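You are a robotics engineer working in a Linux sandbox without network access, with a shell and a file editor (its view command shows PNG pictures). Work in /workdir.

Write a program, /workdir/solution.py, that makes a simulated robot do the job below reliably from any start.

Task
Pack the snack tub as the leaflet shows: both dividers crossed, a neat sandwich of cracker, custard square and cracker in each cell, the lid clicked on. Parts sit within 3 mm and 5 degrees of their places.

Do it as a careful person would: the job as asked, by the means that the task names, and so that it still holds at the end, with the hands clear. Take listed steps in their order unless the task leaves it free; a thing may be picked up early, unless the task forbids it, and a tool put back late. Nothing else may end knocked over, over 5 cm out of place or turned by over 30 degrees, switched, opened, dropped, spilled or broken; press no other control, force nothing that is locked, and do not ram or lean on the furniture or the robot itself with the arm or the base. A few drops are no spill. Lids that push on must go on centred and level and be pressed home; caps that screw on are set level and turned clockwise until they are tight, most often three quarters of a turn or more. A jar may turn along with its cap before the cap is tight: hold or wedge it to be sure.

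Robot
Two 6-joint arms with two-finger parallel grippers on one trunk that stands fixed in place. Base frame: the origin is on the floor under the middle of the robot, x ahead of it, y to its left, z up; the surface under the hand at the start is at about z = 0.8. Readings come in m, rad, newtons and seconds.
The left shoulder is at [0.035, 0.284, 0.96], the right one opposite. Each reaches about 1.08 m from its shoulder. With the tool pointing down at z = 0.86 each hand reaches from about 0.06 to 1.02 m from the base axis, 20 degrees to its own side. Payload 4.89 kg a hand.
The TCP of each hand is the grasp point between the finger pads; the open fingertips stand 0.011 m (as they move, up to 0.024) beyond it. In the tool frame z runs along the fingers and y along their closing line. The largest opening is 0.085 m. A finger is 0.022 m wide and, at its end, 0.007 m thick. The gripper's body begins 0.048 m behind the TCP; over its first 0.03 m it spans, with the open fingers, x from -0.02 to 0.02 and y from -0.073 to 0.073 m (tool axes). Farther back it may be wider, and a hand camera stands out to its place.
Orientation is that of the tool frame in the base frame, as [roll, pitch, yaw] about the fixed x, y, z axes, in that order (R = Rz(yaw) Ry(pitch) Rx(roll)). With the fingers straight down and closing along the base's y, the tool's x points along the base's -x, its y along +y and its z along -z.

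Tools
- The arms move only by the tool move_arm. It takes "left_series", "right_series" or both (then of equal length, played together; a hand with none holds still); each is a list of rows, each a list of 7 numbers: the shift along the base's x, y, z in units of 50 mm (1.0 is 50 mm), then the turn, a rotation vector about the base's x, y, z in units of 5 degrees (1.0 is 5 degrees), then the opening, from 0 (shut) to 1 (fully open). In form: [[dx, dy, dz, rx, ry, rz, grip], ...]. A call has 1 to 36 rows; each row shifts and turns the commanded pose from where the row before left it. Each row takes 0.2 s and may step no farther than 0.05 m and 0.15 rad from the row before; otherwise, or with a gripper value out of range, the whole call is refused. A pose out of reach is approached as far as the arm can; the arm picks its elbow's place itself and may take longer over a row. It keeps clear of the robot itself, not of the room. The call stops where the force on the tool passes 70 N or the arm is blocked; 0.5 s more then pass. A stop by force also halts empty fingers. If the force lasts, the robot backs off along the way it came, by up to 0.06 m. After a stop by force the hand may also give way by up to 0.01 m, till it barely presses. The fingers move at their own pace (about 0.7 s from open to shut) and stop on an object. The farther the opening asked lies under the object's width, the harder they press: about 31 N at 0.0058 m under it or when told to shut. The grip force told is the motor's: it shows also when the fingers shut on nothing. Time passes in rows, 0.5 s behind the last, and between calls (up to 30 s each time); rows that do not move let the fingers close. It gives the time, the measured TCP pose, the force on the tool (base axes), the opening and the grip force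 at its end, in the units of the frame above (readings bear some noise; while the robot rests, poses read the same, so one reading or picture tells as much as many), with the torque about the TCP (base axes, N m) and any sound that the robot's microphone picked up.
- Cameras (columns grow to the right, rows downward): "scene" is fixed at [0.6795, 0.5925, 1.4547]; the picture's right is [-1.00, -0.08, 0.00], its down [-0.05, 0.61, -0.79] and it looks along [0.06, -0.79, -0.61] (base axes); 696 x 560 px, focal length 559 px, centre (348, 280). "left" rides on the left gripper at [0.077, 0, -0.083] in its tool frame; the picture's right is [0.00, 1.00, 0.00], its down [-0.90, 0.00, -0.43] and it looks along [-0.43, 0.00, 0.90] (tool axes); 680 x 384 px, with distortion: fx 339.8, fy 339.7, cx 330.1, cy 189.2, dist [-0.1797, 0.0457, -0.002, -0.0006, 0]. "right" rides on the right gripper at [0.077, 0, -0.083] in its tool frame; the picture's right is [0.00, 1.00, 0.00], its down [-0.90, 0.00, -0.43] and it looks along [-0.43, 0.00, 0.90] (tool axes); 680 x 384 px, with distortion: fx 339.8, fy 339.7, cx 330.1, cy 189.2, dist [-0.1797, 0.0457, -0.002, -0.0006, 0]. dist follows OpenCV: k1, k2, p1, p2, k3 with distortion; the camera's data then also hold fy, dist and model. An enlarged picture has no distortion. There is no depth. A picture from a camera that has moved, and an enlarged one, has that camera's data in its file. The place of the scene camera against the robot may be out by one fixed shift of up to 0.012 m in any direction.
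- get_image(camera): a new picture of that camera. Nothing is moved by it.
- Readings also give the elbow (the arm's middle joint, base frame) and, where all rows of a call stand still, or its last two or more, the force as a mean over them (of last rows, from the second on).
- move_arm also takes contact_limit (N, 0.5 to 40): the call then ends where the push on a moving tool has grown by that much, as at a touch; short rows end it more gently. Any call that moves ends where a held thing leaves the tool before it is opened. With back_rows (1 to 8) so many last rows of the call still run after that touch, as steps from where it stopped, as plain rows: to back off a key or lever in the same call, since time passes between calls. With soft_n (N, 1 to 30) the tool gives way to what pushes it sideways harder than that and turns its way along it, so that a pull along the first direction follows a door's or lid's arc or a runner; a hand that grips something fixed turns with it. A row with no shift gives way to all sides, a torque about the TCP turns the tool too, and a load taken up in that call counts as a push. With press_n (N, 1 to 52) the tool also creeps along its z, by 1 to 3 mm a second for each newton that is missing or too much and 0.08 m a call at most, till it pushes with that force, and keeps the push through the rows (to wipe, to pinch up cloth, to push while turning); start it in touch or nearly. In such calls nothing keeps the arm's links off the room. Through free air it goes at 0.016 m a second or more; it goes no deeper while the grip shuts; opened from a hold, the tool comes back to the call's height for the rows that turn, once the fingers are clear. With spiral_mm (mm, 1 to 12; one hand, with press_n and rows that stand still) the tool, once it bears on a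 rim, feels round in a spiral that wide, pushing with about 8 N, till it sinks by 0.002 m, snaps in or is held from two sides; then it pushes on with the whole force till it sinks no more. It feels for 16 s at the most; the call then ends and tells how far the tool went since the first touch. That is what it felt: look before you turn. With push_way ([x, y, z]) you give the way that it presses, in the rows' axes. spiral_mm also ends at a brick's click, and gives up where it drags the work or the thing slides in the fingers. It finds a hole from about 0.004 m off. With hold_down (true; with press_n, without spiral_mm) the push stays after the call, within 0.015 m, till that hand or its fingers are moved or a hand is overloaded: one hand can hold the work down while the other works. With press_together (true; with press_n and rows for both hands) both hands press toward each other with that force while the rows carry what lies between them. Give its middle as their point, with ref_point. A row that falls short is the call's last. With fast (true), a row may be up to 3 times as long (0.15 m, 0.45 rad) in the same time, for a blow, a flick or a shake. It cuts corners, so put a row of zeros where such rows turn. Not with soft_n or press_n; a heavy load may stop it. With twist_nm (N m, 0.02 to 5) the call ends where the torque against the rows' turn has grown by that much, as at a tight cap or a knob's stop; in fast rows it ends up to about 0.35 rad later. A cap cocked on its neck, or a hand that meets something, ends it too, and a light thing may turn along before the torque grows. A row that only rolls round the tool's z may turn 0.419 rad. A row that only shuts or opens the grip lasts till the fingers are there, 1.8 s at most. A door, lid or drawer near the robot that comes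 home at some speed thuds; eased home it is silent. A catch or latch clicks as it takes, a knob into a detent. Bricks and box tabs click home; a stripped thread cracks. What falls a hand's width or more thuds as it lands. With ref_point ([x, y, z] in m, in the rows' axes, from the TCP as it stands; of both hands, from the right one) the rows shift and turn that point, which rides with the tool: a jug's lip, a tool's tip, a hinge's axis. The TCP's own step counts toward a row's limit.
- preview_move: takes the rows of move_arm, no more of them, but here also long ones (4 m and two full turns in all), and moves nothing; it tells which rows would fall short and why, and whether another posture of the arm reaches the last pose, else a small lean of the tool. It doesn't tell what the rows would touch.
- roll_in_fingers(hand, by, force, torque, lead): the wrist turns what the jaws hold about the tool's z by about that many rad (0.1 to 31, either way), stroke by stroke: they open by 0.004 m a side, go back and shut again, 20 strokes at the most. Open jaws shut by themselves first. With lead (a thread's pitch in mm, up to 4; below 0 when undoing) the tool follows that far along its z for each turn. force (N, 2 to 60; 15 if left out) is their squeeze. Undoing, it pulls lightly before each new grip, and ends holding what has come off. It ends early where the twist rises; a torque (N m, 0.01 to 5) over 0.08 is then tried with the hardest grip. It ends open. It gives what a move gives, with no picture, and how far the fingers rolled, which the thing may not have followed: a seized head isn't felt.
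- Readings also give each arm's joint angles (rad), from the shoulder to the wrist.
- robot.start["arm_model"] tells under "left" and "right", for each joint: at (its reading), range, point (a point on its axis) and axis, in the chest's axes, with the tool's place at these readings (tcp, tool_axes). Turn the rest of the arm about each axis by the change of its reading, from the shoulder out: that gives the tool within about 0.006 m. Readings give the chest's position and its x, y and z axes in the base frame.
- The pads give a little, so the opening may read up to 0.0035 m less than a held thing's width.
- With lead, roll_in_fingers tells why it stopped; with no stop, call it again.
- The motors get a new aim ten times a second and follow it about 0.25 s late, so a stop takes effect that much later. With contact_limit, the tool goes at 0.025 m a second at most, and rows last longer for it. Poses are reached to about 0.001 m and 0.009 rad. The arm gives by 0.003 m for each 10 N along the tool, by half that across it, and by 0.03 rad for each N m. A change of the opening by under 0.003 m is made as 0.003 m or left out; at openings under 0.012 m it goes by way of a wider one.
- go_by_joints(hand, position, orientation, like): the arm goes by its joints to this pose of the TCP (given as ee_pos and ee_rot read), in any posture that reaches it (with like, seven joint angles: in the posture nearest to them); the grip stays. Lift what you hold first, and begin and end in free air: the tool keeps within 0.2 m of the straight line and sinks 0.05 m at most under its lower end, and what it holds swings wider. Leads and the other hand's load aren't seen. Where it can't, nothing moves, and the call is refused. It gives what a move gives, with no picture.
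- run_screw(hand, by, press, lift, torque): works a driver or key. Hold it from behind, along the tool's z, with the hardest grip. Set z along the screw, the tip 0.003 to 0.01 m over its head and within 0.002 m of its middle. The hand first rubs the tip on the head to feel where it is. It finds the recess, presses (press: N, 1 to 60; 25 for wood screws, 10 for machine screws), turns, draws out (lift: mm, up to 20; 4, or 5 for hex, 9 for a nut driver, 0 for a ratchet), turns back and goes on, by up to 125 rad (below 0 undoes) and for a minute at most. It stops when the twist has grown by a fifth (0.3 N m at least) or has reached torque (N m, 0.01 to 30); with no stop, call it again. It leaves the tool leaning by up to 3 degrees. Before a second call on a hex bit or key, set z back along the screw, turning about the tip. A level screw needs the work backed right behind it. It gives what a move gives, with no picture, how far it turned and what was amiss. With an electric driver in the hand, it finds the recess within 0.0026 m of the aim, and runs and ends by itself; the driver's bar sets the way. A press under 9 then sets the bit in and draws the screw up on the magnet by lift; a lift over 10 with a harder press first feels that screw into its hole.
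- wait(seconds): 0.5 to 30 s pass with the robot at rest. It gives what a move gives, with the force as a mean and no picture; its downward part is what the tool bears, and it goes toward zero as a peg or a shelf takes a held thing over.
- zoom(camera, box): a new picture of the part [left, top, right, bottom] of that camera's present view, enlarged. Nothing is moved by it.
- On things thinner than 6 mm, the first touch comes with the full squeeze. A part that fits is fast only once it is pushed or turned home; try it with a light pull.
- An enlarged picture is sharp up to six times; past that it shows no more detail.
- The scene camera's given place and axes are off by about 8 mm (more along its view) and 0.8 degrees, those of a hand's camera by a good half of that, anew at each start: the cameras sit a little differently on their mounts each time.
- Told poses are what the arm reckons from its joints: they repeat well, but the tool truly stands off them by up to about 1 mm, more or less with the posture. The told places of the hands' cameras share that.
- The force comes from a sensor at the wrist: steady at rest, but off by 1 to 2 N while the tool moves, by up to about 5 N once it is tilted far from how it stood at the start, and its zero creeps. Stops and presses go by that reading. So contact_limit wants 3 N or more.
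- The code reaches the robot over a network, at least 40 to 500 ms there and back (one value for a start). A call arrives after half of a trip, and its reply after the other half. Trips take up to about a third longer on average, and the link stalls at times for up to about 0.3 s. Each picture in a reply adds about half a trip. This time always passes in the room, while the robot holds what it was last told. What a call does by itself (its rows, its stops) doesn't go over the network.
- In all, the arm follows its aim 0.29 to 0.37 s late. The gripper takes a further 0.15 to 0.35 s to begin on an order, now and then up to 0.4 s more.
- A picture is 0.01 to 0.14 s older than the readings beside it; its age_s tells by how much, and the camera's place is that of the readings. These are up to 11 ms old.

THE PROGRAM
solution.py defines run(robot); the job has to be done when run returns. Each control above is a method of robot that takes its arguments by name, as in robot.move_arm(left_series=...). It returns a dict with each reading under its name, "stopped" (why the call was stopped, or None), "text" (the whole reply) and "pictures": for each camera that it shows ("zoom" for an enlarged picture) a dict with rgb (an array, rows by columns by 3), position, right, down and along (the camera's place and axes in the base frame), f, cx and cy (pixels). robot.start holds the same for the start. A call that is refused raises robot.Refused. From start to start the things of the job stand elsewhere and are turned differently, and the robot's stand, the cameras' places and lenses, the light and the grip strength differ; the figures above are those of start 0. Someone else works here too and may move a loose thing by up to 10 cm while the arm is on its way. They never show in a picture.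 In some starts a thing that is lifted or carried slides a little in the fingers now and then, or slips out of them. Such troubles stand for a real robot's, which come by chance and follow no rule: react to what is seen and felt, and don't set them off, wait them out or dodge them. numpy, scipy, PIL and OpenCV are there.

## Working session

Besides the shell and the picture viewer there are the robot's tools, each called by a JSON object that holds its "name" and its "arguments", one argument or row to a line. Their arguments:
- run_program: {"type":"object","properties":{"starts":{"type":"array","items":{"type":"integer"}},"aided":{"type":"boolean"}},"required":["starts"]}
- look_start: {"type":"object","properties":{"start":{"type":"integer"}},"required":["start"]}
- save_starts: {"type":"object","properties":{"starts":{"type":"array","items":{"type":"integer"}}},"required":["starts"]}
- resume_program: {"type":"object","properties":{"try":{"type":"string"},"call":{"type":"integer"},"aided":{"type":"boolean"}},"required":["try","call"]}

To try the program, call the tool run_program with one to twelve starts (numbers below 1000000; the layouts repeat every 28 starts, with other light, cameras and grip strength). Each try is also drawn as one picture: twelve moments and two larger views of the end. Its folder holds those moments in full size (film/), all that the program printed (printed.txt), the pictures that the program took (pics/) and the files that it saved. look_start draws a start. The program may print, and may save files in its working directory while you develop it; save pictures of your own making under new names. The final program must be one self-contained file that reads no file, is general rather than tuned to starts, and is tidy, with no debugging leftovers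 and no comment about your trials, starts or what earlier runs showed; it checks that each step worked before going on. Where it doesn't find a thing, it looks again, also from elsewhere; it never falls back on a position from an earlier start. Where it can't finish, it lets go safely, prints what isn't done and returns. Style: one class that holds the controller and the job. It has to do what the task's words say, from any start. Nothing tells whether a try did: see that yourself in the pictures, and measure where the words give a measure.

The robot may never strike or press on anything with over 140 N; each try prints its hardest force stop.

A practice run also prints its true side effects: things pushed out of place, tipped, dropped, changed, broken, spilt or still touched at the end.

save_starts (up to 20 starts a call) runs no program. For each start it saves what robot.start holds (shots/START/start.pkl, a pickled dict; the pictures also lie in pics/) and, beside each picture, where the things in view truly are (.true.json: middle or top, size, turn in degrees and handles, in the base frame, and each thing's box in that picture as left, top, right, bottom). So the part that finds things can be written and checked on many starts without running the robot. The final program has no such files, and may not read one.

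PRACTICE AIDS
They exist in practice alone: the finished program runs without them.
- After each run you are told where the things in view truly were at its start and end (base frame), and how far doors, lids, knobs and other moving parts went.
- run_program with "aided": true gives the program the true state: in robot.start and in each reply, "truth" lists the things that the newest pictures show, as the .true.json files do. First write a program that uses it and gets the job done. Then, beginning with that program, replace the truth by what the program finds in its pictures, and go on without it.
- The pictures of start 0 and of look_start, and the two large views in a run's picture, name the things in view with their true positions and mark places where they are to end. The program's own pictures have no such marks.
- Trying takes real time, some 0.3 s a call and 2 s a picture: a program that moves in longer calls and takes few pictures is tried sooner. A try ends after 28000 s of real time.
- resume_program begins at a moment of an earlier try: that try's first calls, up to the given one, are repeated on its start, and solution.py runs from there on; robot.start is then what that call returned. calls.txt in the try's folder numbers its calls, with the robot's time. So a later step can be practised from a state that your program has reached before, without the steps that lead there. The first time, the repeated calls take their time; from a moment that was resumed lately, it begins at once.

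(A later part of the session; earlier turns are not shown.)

View /workdir/view/a.png

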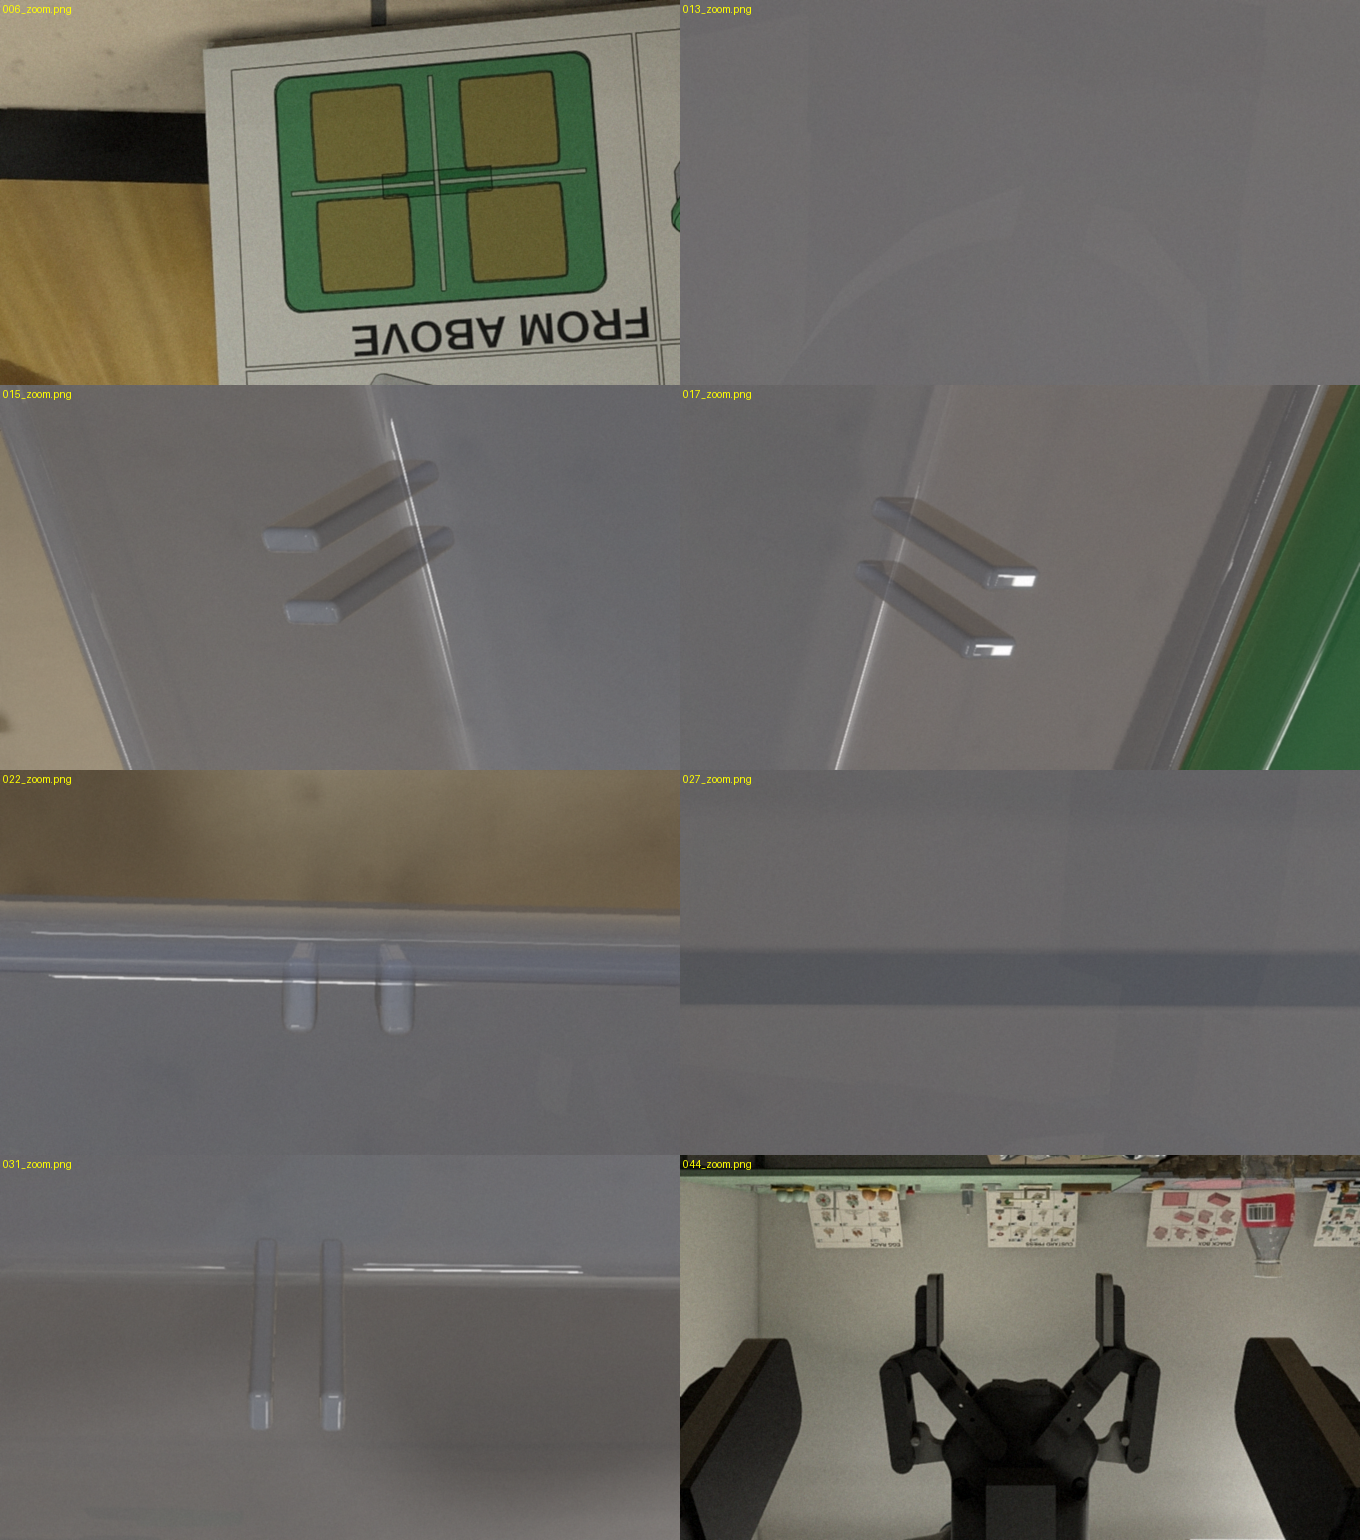

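View /workdir/view/b.png

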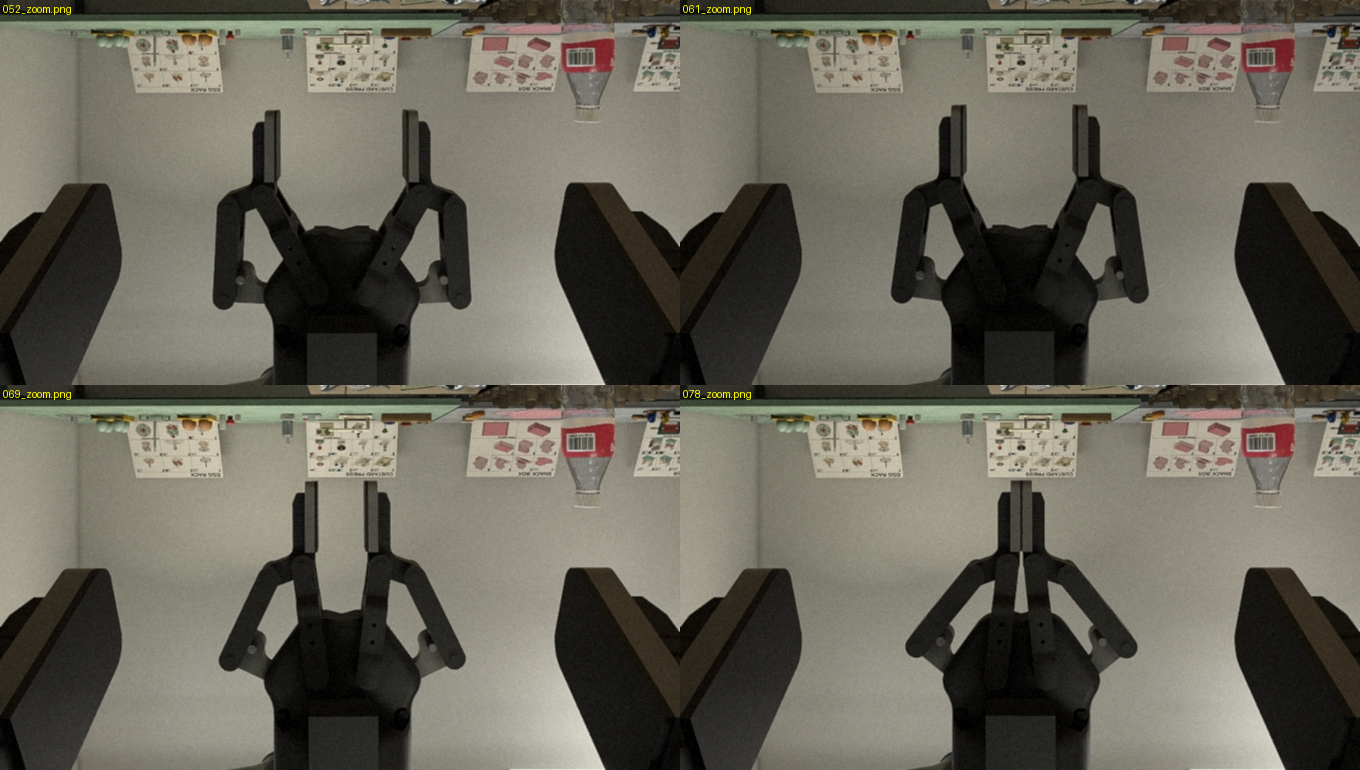

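```bash
cd /workdir; cat > tools/explore_base.py <<'E'
import numpy as np, pickle
from scipy.spatial.transform import Rotation as Rot
np.set_printoptions(precision=4,suppress=True,linewidth=200)
def down(yaw_deg):
    return Rot.from_euler('z',yaw_deg,degrees=True)*Rot.from_matrix(np.diag([-1.,1,-1]))
def tip(w): return 0.011+np.sqrt(0.0575**2-(0.037-(0.085-w)/2)**2)-0.044
class H:
    def __init__(s,robot):
        s.r=robot; s.last=robot.start; s.g={'left':1.,'right':1.}
        s.cmd={h:s.pose(h) for h in s.g}
        st=robot.start; s.mount={}
        for h in s.g:
            p=st['pictures'][h]; m=st['arm_model'][h]
            s.cmd[h]=(np.array(m['tcp'])+[0,0,0.96],Rot.from_matrix(np.array(m['tool_axes']).T))
    def pose(s,h):
        return np.array(s.last[h+'_ee_pos']),Rot.from_euler('xyz',s.last[h+'_ee_rot'])
    def go(s,h,p=None,R=None,g=None,step=0.045,n=None,**k):
        p0,R0=s.cmd[h]
        if R is None: R=R0
        if p is None: p=p0
        if g is not None: s.g[h]=g
        d=np.array(p)-p0; w=(R*R0.inv()).as_rotvec()
        n=n or int(max(1,np.ceil(np.linalg.norm(d)/step),np.ceil(np.linalg.norm(w)/0.14)))
        rows=[[*(d/n/0.05),*(np.degrees(w)/n/5),s.g[h]]]*n
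        s.last=s.r.move_arm(**{h+'_series':[list(map(float,r)) for r in rows]},**k)
        s.cmd[h]=(np.array(p,float),R)
        if s.last['stopped']:
            print('STOPPED',s.last['stopped']); s.cmd[h]=s.pose(h)
        return s.last
    def campose(s,h):
        r=s.r.get_image(camera=h); p=r['pictures'][h]; s.truth=r.get('truth')
        C=np.array([p['right'],p['down'],p['along']]).T
        a=np.arctan2(0.4297,0.9030)
        M=np.array([[0,1,0],[-np.cos(a),0,-np.sin(a)],[-np.sin(a),0,np.cos(a)]]).T
        R=Rot.from_matrix(C@M.T); return p['position']-R.apply([0.077,0,-0.083]),R
    def rep(s,h,tag=''):
        p,R=s.campose(h); c,Rc=s.cmd[h]; e,Re=s.pose(h)
        print(tag,'cam-cmd mm',((p-c)*1e3).round(1),'mrad',((R*Rc.inv()).as_rotvec()*1e3).round(1),' ee-cmd',((e-c)*1e3).round(1),((Re*Rc.inv()).as_rotvec()*1e3).round(1),'F',s.last[h+'_wrist_force'],'w',s.last[h+'_gripper_width'],s.last[h+'_gripper_force'])
    def tr(s,name,near=None):
        T=[t for t in s.truth if t['name']==name]
        if near is not None: T.sort(key=lambda t:np.linalg.norm(np.array(t['centre'][:2])-near))
        return (T[0]['centre'],T[0]['yaw'],T[0]['tilt'],T[0]['size']) if T else None
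E
cat tools/explore_base.py > solution.py; cat >> solution.py <<'E'
def run(robot):
    h=H(robot); R='right'
    h.rep(R,'start')
    h.go(R); h.rep(R,'zero')
    h.go(R,[0.7,-0.1,1.0],down(0)); h.rep(R,'moved'); h.last=robot.wait(seconds=1); h.rep(R,'waited')
    for i in range(2):
        h.go(R,[0.701+i*.001,-0.1,1.0],down(0)); h.rep(R,'+1mm')
    h.go(R,[0.8,-0.1,0.95],down(60)); h.rep(R,'turn');  h.last=robot.wait(seconds=1); h.rep(R,'waited')
    h.go(R,[0.826,-0.02,0.90],down(-1),g=0.061/0.085); h.rep(R,'over')
    # finger back: push the -y end wall (inner face near y=-0.101)
    for d in (0.004,0.015,0.025,0.033,0.038,0.041):
        y0=h.tr('snack tub')[0][1]
        z=0.846-d+tip(0.061)
        h.go(R,[0.826,y0,z]); h.go(R,[0.826,y0-0.030,z]); yt=y0-0.0985+0.036
        h.go(R,[0.826,yt,z],step=0.004); f=h.last['right_wrist_force']; h.go(R,[0.826,y0,z]); h.rep(R,'d=%g'%d)
        y1=h.tr('snack tub')[0][1]
        print('   depth',d,'tub',h.tr('snack tub'),'tcp to outer wall',yt-(y1-0.0985),f)
    h.go(R,[0.826,y0,0.92])
    # custard
    h.go(R,[0.665,-0.358,0.92],down(-1),g=0.8)
    z=0.802+tip(0.055)
    h.go(R,[0.665,-0.358,z]); h.rep(R,'at custard')
    for w in (0.057,0.056,0.055,0.054):
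        h.go(R,g=w/0.085,n=4); h.rep(R,'w=%g'%w)
        h.go(R,[0.665,-0.358,z+0.006]); h.rep(R,'  lifted'); print('   ',h.tr('custard square',[0.665,-0.358]))
        h.go(R,[0.665,-0.358,z]); h.go(R,g=0.8,n=4)
    h.go(R,[0.665,-0.358,0.92])
    h.go(R,[0.59,0.006,0.92],down(0),g=0.85)
    z=0.815+tip(0.06)
    h.go(R,[0.59,0.006,z]); h.rep(R,'at cracker')
    for w in (0.061,0.060,0.058,0.0):
        h.go(R,g=w/0.085,n=4); h.rep(R,'w=%g'%w)
        h.go(R,[0.59,0.006,z+0.006]); h.rep(R,'  lifted'); print('   ',h.tr('plain cracker',[0.59,0.006]))
        h.go(R,[0.59,0.006,z]); h.go(R,g=0.85,n=4)
    h.go(R,[0.59,0.006,0.92])
E
```

```text
(no output)
```

{"name": "run_program", "arguments": {
  "starts": [1],
  "aided": true
}}

```text
start 1: the program ran to its end; ended at 115 s after 104 calls; force stops 0; side effects: none; picture: runs/006_start1/film.png
truly, at the start (base frame, m): snack tub middle [0.826, -0.005, 0.823], turned -91.0 degrees; long divider middle [0.862, -0.26, 0.823], turned -76.0 degrees; short divider middle [0.808, -0.273, 0.823], turned -76.0 degrees; plain cracker middle [0.601, 0.276, 0.817], turned -91.0 degrees; plain cracker middle [0.671, 0.273, 0.817], turned -91.0 degrees; custard square middle [0.665, -0.358, 0.805], turned -91.0 degrees; plain cracker middle [0.597, 0.186, 0.817], turned -93.0 degrees; plain cracker middle [0.667, 0.183, 0.817], turned -95.0 degrees; custard square middle [0.704, -0.236, 0.813], turned -90.0 degrees; plain cracker middle [0.594, 0.096, 0.817], turned -93.0 degrees; plain cracker middle [0.664, 0.093, 0.817], turned -95.0 degrees; custard square middle [0.573, -0.104, 0.813], turned -38.0 degrees; plain cracker middle [0.59, 0.006, 0.817], turned -90.0 degrees; plain cracker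 middle [0.66, 0.003, 0.817], turned -92.0 degrees; custard square middle [0.625, -0.218, 0.813], turned -79.0 degrees; snack tub lid middle [0.801, 0.238, 0.814], turned -94.0 degrees
truly, at the end (base frame, m): snack tub middle [0.827, -0.078, 0.823], turned -92.0 degrees; long divider middle [0.864, -0.27, 0.823], turned -76.0 degrees; short divider middle [0.808, -0.273, 0.823], turned -76.0 degrees; plain cracker middle [0.601, 0.276, 0.817], turned -91.0 degrees; plain cracker middle [0.671, 0.273, 0.817], turned -91.0 degrees; plain cracker middle [0.597, 0.186, 0.817], turned -93.0 degrees; plain cracker middle [0.667, 0.183, 0.817], turned -95.0 degrees; custard square middle [0.704, -0.236, 0.813], turned -90.0 degrees; plain cracker middle [0.594, 0.096, 0.817], turned -93.0 degrees; plain cracker middle [0.664, 0.093, 0.817], turned -95.0 degrees; custard square middle [0.573, -0.104, 0.813], turned -38.0 degrees; plain cracker middle [0.59, 0.006, 0.817], turned -90.0 degrees; plain cracker middle [0.66, 0.003, 0.817], turned -92.0 degrees; custard square middle [0.625, -0.218, 0.813], turned -79.0 degrees; snack tub lid middle [0.801, 0.238, 0.814], turned -94.0 degrees; slatted trivet middle [0.631, 0.14, 0.807], turned -92.0 degrees
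0.011])
w=0.056 cam-cmd mm [-0.2  0.5 -0. ] mrad [ 3.1  1.5 -0.1]  ee-cmd [-0.1  0.6  0.3] [ 1.6  2.  -0.1] F [-0.1, 0.9, -0.4] w 0.0567 1.4
  lifted cam-cmd mm [-0.4  0.5 -0. ] mrad [ 3.1  1.1 -0.3]  ee-cmd [0.  0.6 0.2] [ 1.6  2.  -0.1] F [-0.5, 0.3, -0.6] w 0.0567 0.5
    ([0.664, -0.358, 0.812], -91.0, 0, [0.057, 0.057, 0.011])
STOPPED stopped in row 4 (right hand): the held thing left the tool; the commanded pose is now the measured one
w=0.055 cam-cmd mm [ 0.1 -0.1 -0.4] mrad [ 1.9 -1.9  0.1]  ee-cmd [0. 0. 0.] [0. 0. 0.] F [-0.2, 0.8, -0.2] w 0.0651 0.0
  lifted cam-cmd mm [ 0.4 -0.  -0.6] mrad [ 2.1 -2.3 -0. ]  ee-cmd [ 0.7 -0.2 -0.1] [-0. -2. -0.] F [-0.4, 1.3, -0.4] w 0.0561 1.8
    ([0.665, -0.358, 0.811], -91.0, 0, [0.057, 0.057, 0.011])
w=0.054 cam-cmd mm [ 0.4  0.3 -0.4] mrad [ 2.3 -2.1 -0.1]  ee-cmd [0.7 0.2 0.1] [-0. -2. -0.] F [0.2, 0.2, 1.0] w 0.0555 3.2
  lifted cam-cmd mm [ 0.3  0.  -0.5] mrad [ 1.5 -2.3  0.1]  ee-cmd [ 0.8  0.  -0.2] [-0. -2. -0.] F [-0.2, 0.9, -0.7] w 0.0555 2.4
    ([0.665, -0.358, 0.811], -91.0, 0, [0.057, 0.057, 0.011])
at cracker cam-cmd mm [ 0.4 -0.3 -0.3] mrad [ 2.4 -4.  -1.9]  ee-cmd [1.1 0.  0.5] [ 0.6 -3.  -1.6] F [0.0, 1.1, 0.1] w 0.0725 0.1
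w=0.061 cam-cmd mm [ 0.5 -0.2 -0.3] mrad [ 2.5 -4.3 -1.9]  ee-cmd [0.9 0.  0.3] [ 0.6 -3.  -1.6] F [-0.2, 1.1, 0.4] w 0.0617 0.1
  lifted cam-cmd mm [ 0.5 -0.4 -0.2] mrad [ 2.5 -4.9 -2.1]  ee-cmd [ 0.6 -0.3  0.1] [ 0.6 -3.  -1.6] F [0.2, 0.5, -0.5] w 0.0617 0.1
    ([0.59, 0.006, 0.817], -90.0, 0, [0.061, 0.061, 0.006])
w=0.06 cam-cmd mm [ 0.4  0.  -0.7] mrad [ 2.1 -4.4 -1.9]  ee-cmd [ 0.8 -0.1 -0.1] [ 0.6 -3.  -1.6] F [-0.2, 1.0, 0.7] w 0.0608 1.1
  lifted cam-cmd mm [ 0.5 -0.1 -0.6] mrad [ 2.4 -4.5 -2.3]  ee-cmd [ 0.6 -0.2 -0. ] [ 0.6 -3.  -1.6] F [-0.4, -0.1, -0.1] w 0.0608 1.0
    ([0.59, 0.006, 0.823], -90.0, 0, [0.061, 0.061, 0.006])
w=0.058 cam-cmd mm [ 0.4 -0.2 -0.5] mrad [ 1.9 -4.1 -1.9]  ee-cmd [ 0.9 -0.1  0.1] [ 0.6 -3.  -1.6] F [-0.8, 0.2, -0.2] w 0.0605 5.7
  lifted cam-cmd mm [ 0.3 -0.2 -0.1] mrad [ 2.3 -4.7 -2.2]  ee-cmd [ 0.5 -0.1 -0. ] [ 0.6 -3.  -1.6] F [-0.1, 0.0, -0.1] w 0.0605 5.6
    ([0.59, 0.006, 0.823], -90.0, 0, [0.061, 0.061, 0.006])
w=0 cam-cmd mm [0.4 0.1 0.2] mrad [ 2.2 -4.1 -2.3]  ee-cmd [0.6 0.  0.7] [ 0.6 -3.  -1.6] F [-0.8, 0.5, 2.8] w 0.0583 19.0
  lifted cam-cmd mm [ 0.5 -0.1 -0.9] mrad [ 2.5 -4.3 -2.1]  ee-cmd [ 0.6  0.2 -0.4] [ 0.6 -3.  -1.6] F [0.1, 0.2, 0.1] w 0.0583 18.7
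    ([0.59, 0.006, 0.822], -90.0, 0, [0.061, 0.061, 0.006])
```

```bash
cd /workdir; cat $(ls -d runs/*/ | tail -1)printed.txt
```

```text
start cam-cmd mm [-0.1  0.1  0. ] mrad [ 2.2 -1.3  0.4]  ee-cmd [-0.1  0.   0. ] [0.3 0.7 0.5] F [0.0, 0.0, 0.0] w 0.0853 0.0
zero cam-cmd mm [-0.2  0.1 -0.1] mrad [ 1.8 -0.8  0.2]  ee-cmd [-0.1  0.   0. ] [0.3 0.7 0.5] F [0.0, 0.1, -0.3] w 0.0853 0.0
moved cam-cmd mm [ 0.2  0.2 -0.7] mrad [-0.3  2.5  0.3]  ee-cmd [0.2 0.1 0.8] [-1.6  4.   0.6] F [-0.3, -0.4, 0.0] w 0.0853 0.1
waited cam-cmd mm [ 0.   0.1 -0.6] mrad [0.1 1.  0.1]  ee-cmd [0.4 0.  0. ] [-1.6  2.   0.6] F [-0.6, -0.3, -0.1] w 0.0853 0.1
+1mm cam-cmd mm [-0.2 -0.6 -0.5] mrad [0.2 0.7 0.1]  ee-cmd [ 0.1 -0.6 -0.1] [-1.6  2.   0.6] F [-0.6, -0.4, 0.2] w 0.0853 0.1
+1mm cam-cmd mm [-0.7  0.5 -0.5] mrad [0.2 0.9 0. ]  ee-cmd [-0.2  0.7 -0.1] [-1.6  2.   0.6] F [-0.4, -0.5, -0.3] w 0.0853 0.1
turn cam-cmd mm [ 0.5  0.4 -0.5] mrad [-0.4  4.4 -1.5]  ee-cmd [ 0.5  0.2 -0.1] [-2.5  5.6 -1.6] F [-0.9, 0.6, 0.4] w 0.0853 0.0
waited cam-cmd mm [ 0.5  0.5 -0.4] mrad [-0.2  3.6 -2.5]  ee-cmd [ 0.6  0.3 -0.1] [-3.5  3.9 -1.6] F [-0.7, 0.7, 0.3] w 0.0853 0.0
over cam-cmd mm [-0.5  0.  -0.3] mrad [ 0.6  4.3 -1.2]  ee-cmd [-0.2  0.1  0.1] [-1.5  5.  -2.1] F [-0.3, 0.0, -0.3] w 0.0611 0.0
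d=0.004 cam-cmd mm [-0.8  0.2 -0.1] mrad [ 0.1  4.3 -0. ]  ee-cmd [-0.1 -0.2  0.3] [-1.5  5.  -0.1] F [-0.7, 0.9, -0.1] w 0.0611 0.0
   depth 0.004 tub ([0.826, -0.009, 0.823], -91.0, 0, [0.197, 0.147, 0.046]) tcp to outer wall 0.039999999999999994 [-0.1, 1.0, 0.1]
d=0.015 cam-cmd mm [-0.5  0.8 -0.2] mrad [0.  4.1 0.3]  ee-cmd [0.3 0.  0.6] [-1.5  5.  -0.1] F [-0.5, 0.6, 0.0] w 0.0611 0.0
   depth 0.015 tub ([0.826, -0.02, 0.823], -91.0, 0, [0.197, 0.147, 0.046]) tcp to outer wall 0.047 [-0.2, 1.3, 0.0]
d=0.025 cam-cmd mm [-0.6  0.3 -0.1] mrad [ 0.   4.5 -0.2]  ee-cmd [-0.2  0.1  0.2] [-3.5  5.1 -0.1] F [-0.4, 0.0, 0.0] w 0.0611 0.1
   depth 0.025 tub ([0.826, -0.031, 0.823], -91.0, 0, [0.197, 0.147, 0.046]) tcp to outer wall 0.046999999999999986 [-0.3, -0.2, -0.7]
d=0.033 cam-cmd mm [-0.2  1.1  0.2] mrad [0.5 4.2 0.5]  ee-cmd [0.3 0.8 0.6] [-1.5  5.  -0.1] F [0.1, 0.8, 0.4] w 0.0611 0.1
   depth 0.033 tub ([0.827, -0.047, 0.823], -91.0, 0, [0.197, 0.147, 0.046]) tcp to outer wall 0.05200000000000002 [-0.6, 0.4, -0.3]
d=0.038 cam-cmd mm [ 0.   0.5 -0.3] mrad [0.1 4.4 0.2]  ee-cmd [ 0.5  0.2 -0.1] [-1.5  5.  -0.1] F [-0.6, 0.2, -0.3] w 0.0611 0.0
   depth 0.038 tub ([0.827, -0.063, 0.823], -92.0, 0, [0.197, 0.147, 0.046]) tcp to outer wall 0.05199999999999999 [0.6, 1.3, -0.4]
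d=0.041 cam-cmd mm [-0.2  1.4  0. ] mrad [0.2 4.1 0.1]  ee-cmd [0.2 1.  0.6] [-1.5  5.  -0.1] F [-0.3, 1.0, -0.1] w 0.0611 0.1
   depth 0.041 tub ([0.827, -0.078, 0.823], -92.0, 0, [0.197, 0.147, 0.046]) tcp to outer wall 0.05099999999999999 [0.3, 1.3, -0.1]
at custard cam-cmd mm [-0.   0.4 -0. ] mrad [ 3.   1.6 -0.1]  ee-cmd [0.2 0.6 0.5] [ 1.6  2.  -0.1] F [0.2, 0.0, 0.3] w 0.0685 0.0
w=0.057 cam-cmd mm [-0.2  0.5 -0.1] mrad [ 3.2  1.5 -0.3]  ee-cmd [0.1 0.5 0.4] [ 1.6  2.  -0.1] F [0.2, 0.2, 0.3] w 0.0573 0.1
  lifted cam-cmd mm [-0.5  0.4 -0.1] mrad [ 2.9  0.8 -0.2]  ee-cmd [0.1 0.3 0.7] [ 1.6  2.  -0.1] F [-0.1, 1.1, 0.7] w 0.0573 0.1
    ([0.665, -0.358, 0.805], -91.0, 0, [0.057, 0.057, 0.011])
w=0.056 cam-cmd mm [-0.2  0.5 -0. ] mrad [ 3.1  1.5 -0.1]  ee-cmd [-0.1  0.6  0.3] [ 1.6  2.  -0.1] F [-0.1, 0.9, -0.4] w 0.0567 1.4
  lifted cam-cmd mm [-0.4  0.5 -0. ] mrad [ 3.1  1.1 -0.3]  ee-cmd [0.  0.6 0.2] [ 1.6  2.  -0.1] F [-0.5, 0.3, -0.6] w 0.0567 0.5
    ([0.664, -0.358, 0.812], -91.0, 0, [0.057, 0.057, 0.011])
STOPPED stopped in row 4 (right hand): the held thing left the tool; the commanded pose is now the measured one
w=0.055 cam-cmd mm [ 0.1 -0.1 -0.4] mrad [ 1.9 -1.9  0.1]  ee-cmd [0. 0. 0.] [0. 0. 0.] F [-0.2, 0.8, -0.2] w 0.0651 0.0
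  lifted cam-cmd mm [ 0.4 -0.  -0.6] mrad [ 2.1 -2.3 -0. ]  ee-cmd [ 0.7 -0.2 -0.1] [-0. -2. -0.] F [-0.4, 1.3, -0.4] w 0.0561 1.8
    ([0.665, -0.358, 0.811], -91.0, 0, [0.057, 0.057, 0.011])
w=0.054 cam-cmd mm [ 0.4  0.3 -0.4] mrad [ 2.3 -2.1 -0.1]  ee-cmd [0.7 0.2 0.1] [-0. -2. -0.] F [0.2, 0.2, 1.0] w 0.0555 3.2
  lifted cam-cmd mm [ 0.3  0.  -0.5] mrad [ 1.5 -2.3  0.1]  ee-cmd [ 0.8  0.  -0.2] [-0. -2. -0.] F [-0.2, 0.9, -0.7] w 0.0555 2.4
    ([0.665, -0.358, 0.811], -91.0, 0, [0.057, 0.057, 0.011])
at cracker cam-cmd mm [ 0.4 -0.3 -0.3] mrad [ 2.4 -4.  -1.9]  ee-cmd [1.1 0.  0.5] [ 0.6 -3.  -1.6] F [0.0, 1.1, 0.1] w 0.0725 0.1
w=0.061 cam-cmd mm [ 0.5 -0.2 -0.3] mrad [ 2.5 -4.3 -1.9]  ee-cmd [0.9 0.  0.3] [ 0.6 -3.  -1.6] F [-0.2, 1.1, 0.4] w 0.0617 0.1
  lifted cam-cmd mm [ 0.5 -0.4 -0.2] mrad [ 2.5 -4.9 -2.1]  ee-cmd [ 0.6 -0.3  0.1] [ 0.6 -3.  -1.6] F [0.2, 0.5, -0.5] w 0.0617 0.1
    ([0.59, 0.006, 0.817], -90.0, 0, [0.061, 0.061, 0.006])
w=0.06 cam-cmd mm [ 0.4  0.  -0.7] mrad [ 2.1 -4.4 -1.9]  ee-cmd [ 0.8 -0.1 -0.1] [ 0.6 -3.  -1.6] F [-0.2, 1.0, 0.7] w 0.0608 1.1
  lifted cam-cmd mm [ 0.5 -0.1 -0.6] mrad [ 2.4 -4.5 -2.3]  ee-cmd [ 0.6 -0.2 -0. ] [ 0.6 -3.  -1.6] F [-0.4, -0.1, -0.1] w 0.0608 1.0
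    ([0.59, 0.006, 0.823], -90.0, 0, [0.061, 0.061, 0.006])
w=0.058 cam-cmd mm [ 0.4 -0.2 -0.5] mrad [ 1.9 -4.1 -1.9]  ee-cmd [ 0.9 -0.1  0.1] [ 0.6 -3.  -1.6] F [-0.8, 0.2, -0.2] w 0.0605 5.7
  lifted cam-cmd mm [ 0.3 -0.2 -0.1] mrad [ 2.3 -4.7 -2.2]  ee-cmd [ 0.5 -0.1 -0. ] [ 0.6 -3.  -1.6] F [-0.1, 0.0, -0.1] w 0.0605 5.6
    ([0.59, 0.006, 0.823], -90.0, 0, [0.061, 0.061, 0.006])
w=0 cam-cmd mm [0.4 0.1 0.2] mrad [ 2.2 -4.1 -2.3]  ee-cmd [0.6 0.  0.7] [ 0.6 -3.  -1.6] F [-0.8, 0.5, 2.8] w 0.0583 19.0
  lifted cam-cmd mm [ 0.5 -0.1 -0.9] mrad [ 2.5 -4.3 -2.1]  ee-cmd [ 0.6  0.2 -0.4] [ 0.6 -3.  -1.6] F [0.1, 0.2, 0.1] w 0.0583 18.7
    ([0.59, 0.006, 0.822], -90.0, 0, [0.061, 0.061, 0.006])
```

```bash
cd /workdir; cat > tools/k.py <<'E'
import pickle,numpy as np,sys
sys.path.insert(0,'tools')
from truth import things
from scipy.spatial.transform import Rotation as Rot
np.set_printoptions(precision=4,suppress=True,linewidth=200)
for s in range(0,28,4):
    st=pickle.load(open(f'shots/{s}/start.pkl','rb'))
    for h in ('left','right'):
        m=st['arm_model'][h]; p=st['pictures'][h]
        Rt=np.array(m['tool_axes']).T; t=np.array(m['tcp'])+st['chest position']
        C=np.array([p['right'],p['down'],p['along']]).T
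        print(s,h,Rt.T@(p['position']-t),(Rt.T@C).T.ravel(),p['f'],p['cx'],p['cy'],p['dist'][:2])
st=pickle.load(open(f'shots/0/start.pkl','rb'))
for h in ('left','right'):
    m=st['arm_model'][h]; P=np.array(m['point']);A=np.array(m['axis']);n=A[1]
    fl=lambda v:v-n*(v@n)
    print(np.linalg.norm(fl(P[3]-P[1])),np.linalg.norm(fl(P[4]-P[3])),(P[5]-P[0])@n,(P[6]-P[5])@A[5],(np.array(m['tcp'])-P[5])@A[6])
E
python3 tools/k.py
```

```text
0 left [ 0.077  -0.0004 -0.0836] [-0.0004  1.     -0.0011 -0.9028 -0.0008 -0.4303 -0.4302  0.0008  0.9028] 339.8 330.1 189.2 [-0.1797  0.0457]
0 right [ 0.0762  0.0002 -0.0825] [-0.0003  1.     -0.0011 -0.9028 -0.0008 -0.43   -0.43    0.0009  0.9028] 339.8 330.1 189.2 [-0.1797  0.0457]
4 left [ 0.0775 -0.0004 -0.0835] [ 0.0001  1.     -0.0009 -0.903  -0.0004 -0.4297 -0.4297  0.0009  0.903 ] 339.8 330.1 189.2 [-0.1797  0.0457]
4 right [ 0.0765 -0.0003 -0.0826] [ 0.      1.     -0.0009 -0.9027 -0.0005 -0.4303 -0.4303  0.0009  0.9027] 339.8 330.1 189.2 [-0.1797  0.0457]
8 left [ 0.0769 -0.0001 -0.0837] [-0.0008  1.      0.0003 -0.9021 -0.0006 -0.4316 -0.4316 -0.0007  0.9021] 339.8 330.1 189.2 [-0.1797  0.0457]
8 right [ 0.0764 -0.0001 -0.0827] [-0.001   1.      0.0006 -0.9021 -0.0007 -0.4316 -0.4316 -0.0009  0.9021] 339.8 330.1 189.2 [-0.1797  0.0457]
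12 left [ 0.0774 -0.0003 -0.0835] [ 0.001   1.      0.0009 -0.9028  0.0012 -0.4302 -0.4302 -0.0004  0.9028] 339.8 330.1 189.2 [-0.1797  0.0457]
12 right [ 0.0765 -0.0003 -0.0825] [ 0.0011  1.      0.0008 -0.9028  0.0013 -0.43   -0.43   -0.0003  0.9028] 339.8 330.1 189.2 [-0.1797  0.0457]
16 left [ 0.0766 -0.0003 -0.0837] [ 0.0009  1.     -0.0001 -0.9025  0.0008 -0.4307 -0.4307  0.0005  0.9025] 339.8 330.1 189.2 [-0.1797  0.0457]
16 right [ 0.0769  0.0007 -0.0824] [ 0.0011  1.     -0.0001 -0.9025  0.0009 -0.4307 -0.4307  0.0006  0.9025] 339.8 330.1 189.2 [-0.1797  0.0457]
20 left [ 0.0767 -0.0007 -0.0836] [-0.0004  1.      0.0006 -0.9026 -0.     -0.4305 -0.4305 -0.0007  0.9026] 339.8 330.1 189.2 [-0.1797  0.0457]
20 right [ 0.0764  0.0006 -0.0823] [-0.0003  1.      0.0012 -0.9024  0.0002 -0.4308 -0.4308 -0.0013  0.9024] 339.8 330.1 189.2 [-0.1797  0.0457]
24 left [ 0.077   0.0003 -0.0834] [ 0.0003  1.      0.0005 -0.9033  0.0005 -0.4291 -0.4291 -0.0003  0.9033] 339.8 330.1 189.2 [-0.1797  0.0457]
24 right [ 0.0787 -0.0005 -0.0818] [ 0.0002  1.      0.0004 -0.9032  0.0003 -0.4293 -0.4293 -0.0003  0.9032] 339.8 330.1 189.2 [-0.1797  0.0457]
0.4249894536225901 0.3919557230132125 -0.13396104 0.09997623999999997 -0.24209645
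0.4249725018633673 0.391977612886212 0.13403511999999998 -0.10001679999999999 0.24211782
```

```bash
cd /workdir; mkdir -p src; cat > tools/recorder.py <<'E'


# ---- development harness: records every reply ----
class _Recorder:
    def __init__(self, robot):
        self._r, self.start, self.Refused, self.log, self.tag = robot, robot.start, robot.Refused, [], ''
        self.log.append(dict(call='start', args={}, tag='', reply=robot.start))

    def __getattr__(self, name):
        fn = getattr(self._r, name)
        def call(**kw):
            reply = fn(**kw)
            self.log.append(dict(call=name, args=kw, tag=self.tag, reply=reply))
            return reply
        return call

    def dump(self):
        import pickle
        with open('log.pkl', 'wb') as f:
            pickle.dump(self.log, f)
E
cat > tools/collect.py <<'E'
def reach(hand,p,R):
    s=1 if hand=='right' else -1
    z=R.as_matrix()[:,2]; w=np.array(p)-0.242*z-[0.06,-0.42*s,0.96]
    a=np.arctan2(w[1],w[0])-s*np.arcsin(0.134/np.hypot(w[0],w[1]))
    f=np.array([np.cos(a),np.sin(a),0]); u=np.cross([-f[1],f[0],0],z); u*=np.sign(u@f)/np.linalg.norm(u)
    w=w-0.1*u
    return np.hypot(w@f,w[2])
def ori(yaw,tilt=0,roll=0): return down(yaw)*Rot.from_euler('yx',[-tilt,roll],degrees=True)
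def lookpose(P,yaw,tilt,d,roll=0):
    R=ori(yaw,tilt,roll); cam=np.array(P)-d*R.apply([-0.43,0,0.903])
    return cam-R.apply([0.077,0,-0.083]),R
def run(robot):
    robot=_Recorder(robot)
    try: collect(robot)
    finally: robot.dump()
def collect(robot):
    h=H(robot); T={}
    def upd(tr):
        for t in tr or []: T[(t['name'],tuple(t['centre']))]=t
    upd(robot.start['truth'])
    def shot(hand,p,R,tag):
        p=np.array(p,float); base=np.array([0.06,-0.42 if hand=='right' else 0.42,p[2]])
        while reach(hand,p,R)>0.806: p+=(base-p)*0.005
        robot.tag=tag
        if (R*h.cmd[hand][1].inv()).magnitude()>2.5: h.go(hand,(p+h.cmd[hand][0])/2,down(0))
        h.go(hand,p,R); r=robot.get_image(camera=hand); upd(r['truth'])
    get=lambda n:sorted([t for t in T.values() if t['name']==n],key=lambda t:t['centre'][1])
    h.go('left',[0.5,0.42,1.1],down(0))
    for p,y in (([0.58,-0.45,1.08],0),([0.58,-0.1,1.08],0),([0.76,-0.1,1.05],0),([0.76,-0.36,1.08],0)): shot('right',p,down(y),'survey')
    def calib(hand,C):
        for yaw,tilt,d,roll in ((0,0,0.24,0),(0,-25,0.2,0),(80,-10,0.22,0),(40,-15,0.3,15),(0,15,0.3,0),(-40,-15,0.3,-15),(-80,-10,0.22,0)):
            shot(hand,*lookpose(C,yaw,tilt,d,roll),'calib')
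    cr=get('plain cracker')
    calib('right',np.mean([c['centre'] for c in cr[:2]],0))
    tub=get('snack tub')[0]
    for yaw in (-70,0,70): shot('right',*lookpose(tub['centre'],yaw,0,0.21),'tub')
    d=get('long divider')[0]; s=get('short divider')[0]; C=(np.array(d['centre'])+s['centre'])/2
    shot('right',*lookpose(C,d['yaw']+180,0,0.2),'div'); shot('right',*lookpose(C,d['yaw']+90,0,0.2),'div')
    for c in get('custard square'):
        shot('right',np.array(c['centre'])+[0,0,0.085],ori((c['yaw']+45)%90-45,6),'custard')
    for c in cr[:2]:
        shot('right',np.array(c['centre'])+[0,0,0.08],ori((c['yaw']+45)%90-45,6),'cracker')
    h.go('right',[0.55,-0.42,1.1],down(0))
    for p,y in (([0.58,0.15,1.08],0),([0.76,0.15,1.05],0)): shot('left',p,down(y),'survey')
    cr=get('plain cracker')
    calib('left',np.mean([c['centre'] for c in cr[-4:]],0))
    lid=get('snack tub lid')[0]
    shot('left',*lookpose(lid['centre'],(lid['yaw']%180)-180,0,0.2),'lid')
    robot.log[0]['things']=list(T.values())
E
cat tools/explore_base.py tools/recorder.py tools/collect.py > solution.py
```

```text
(no output)
```

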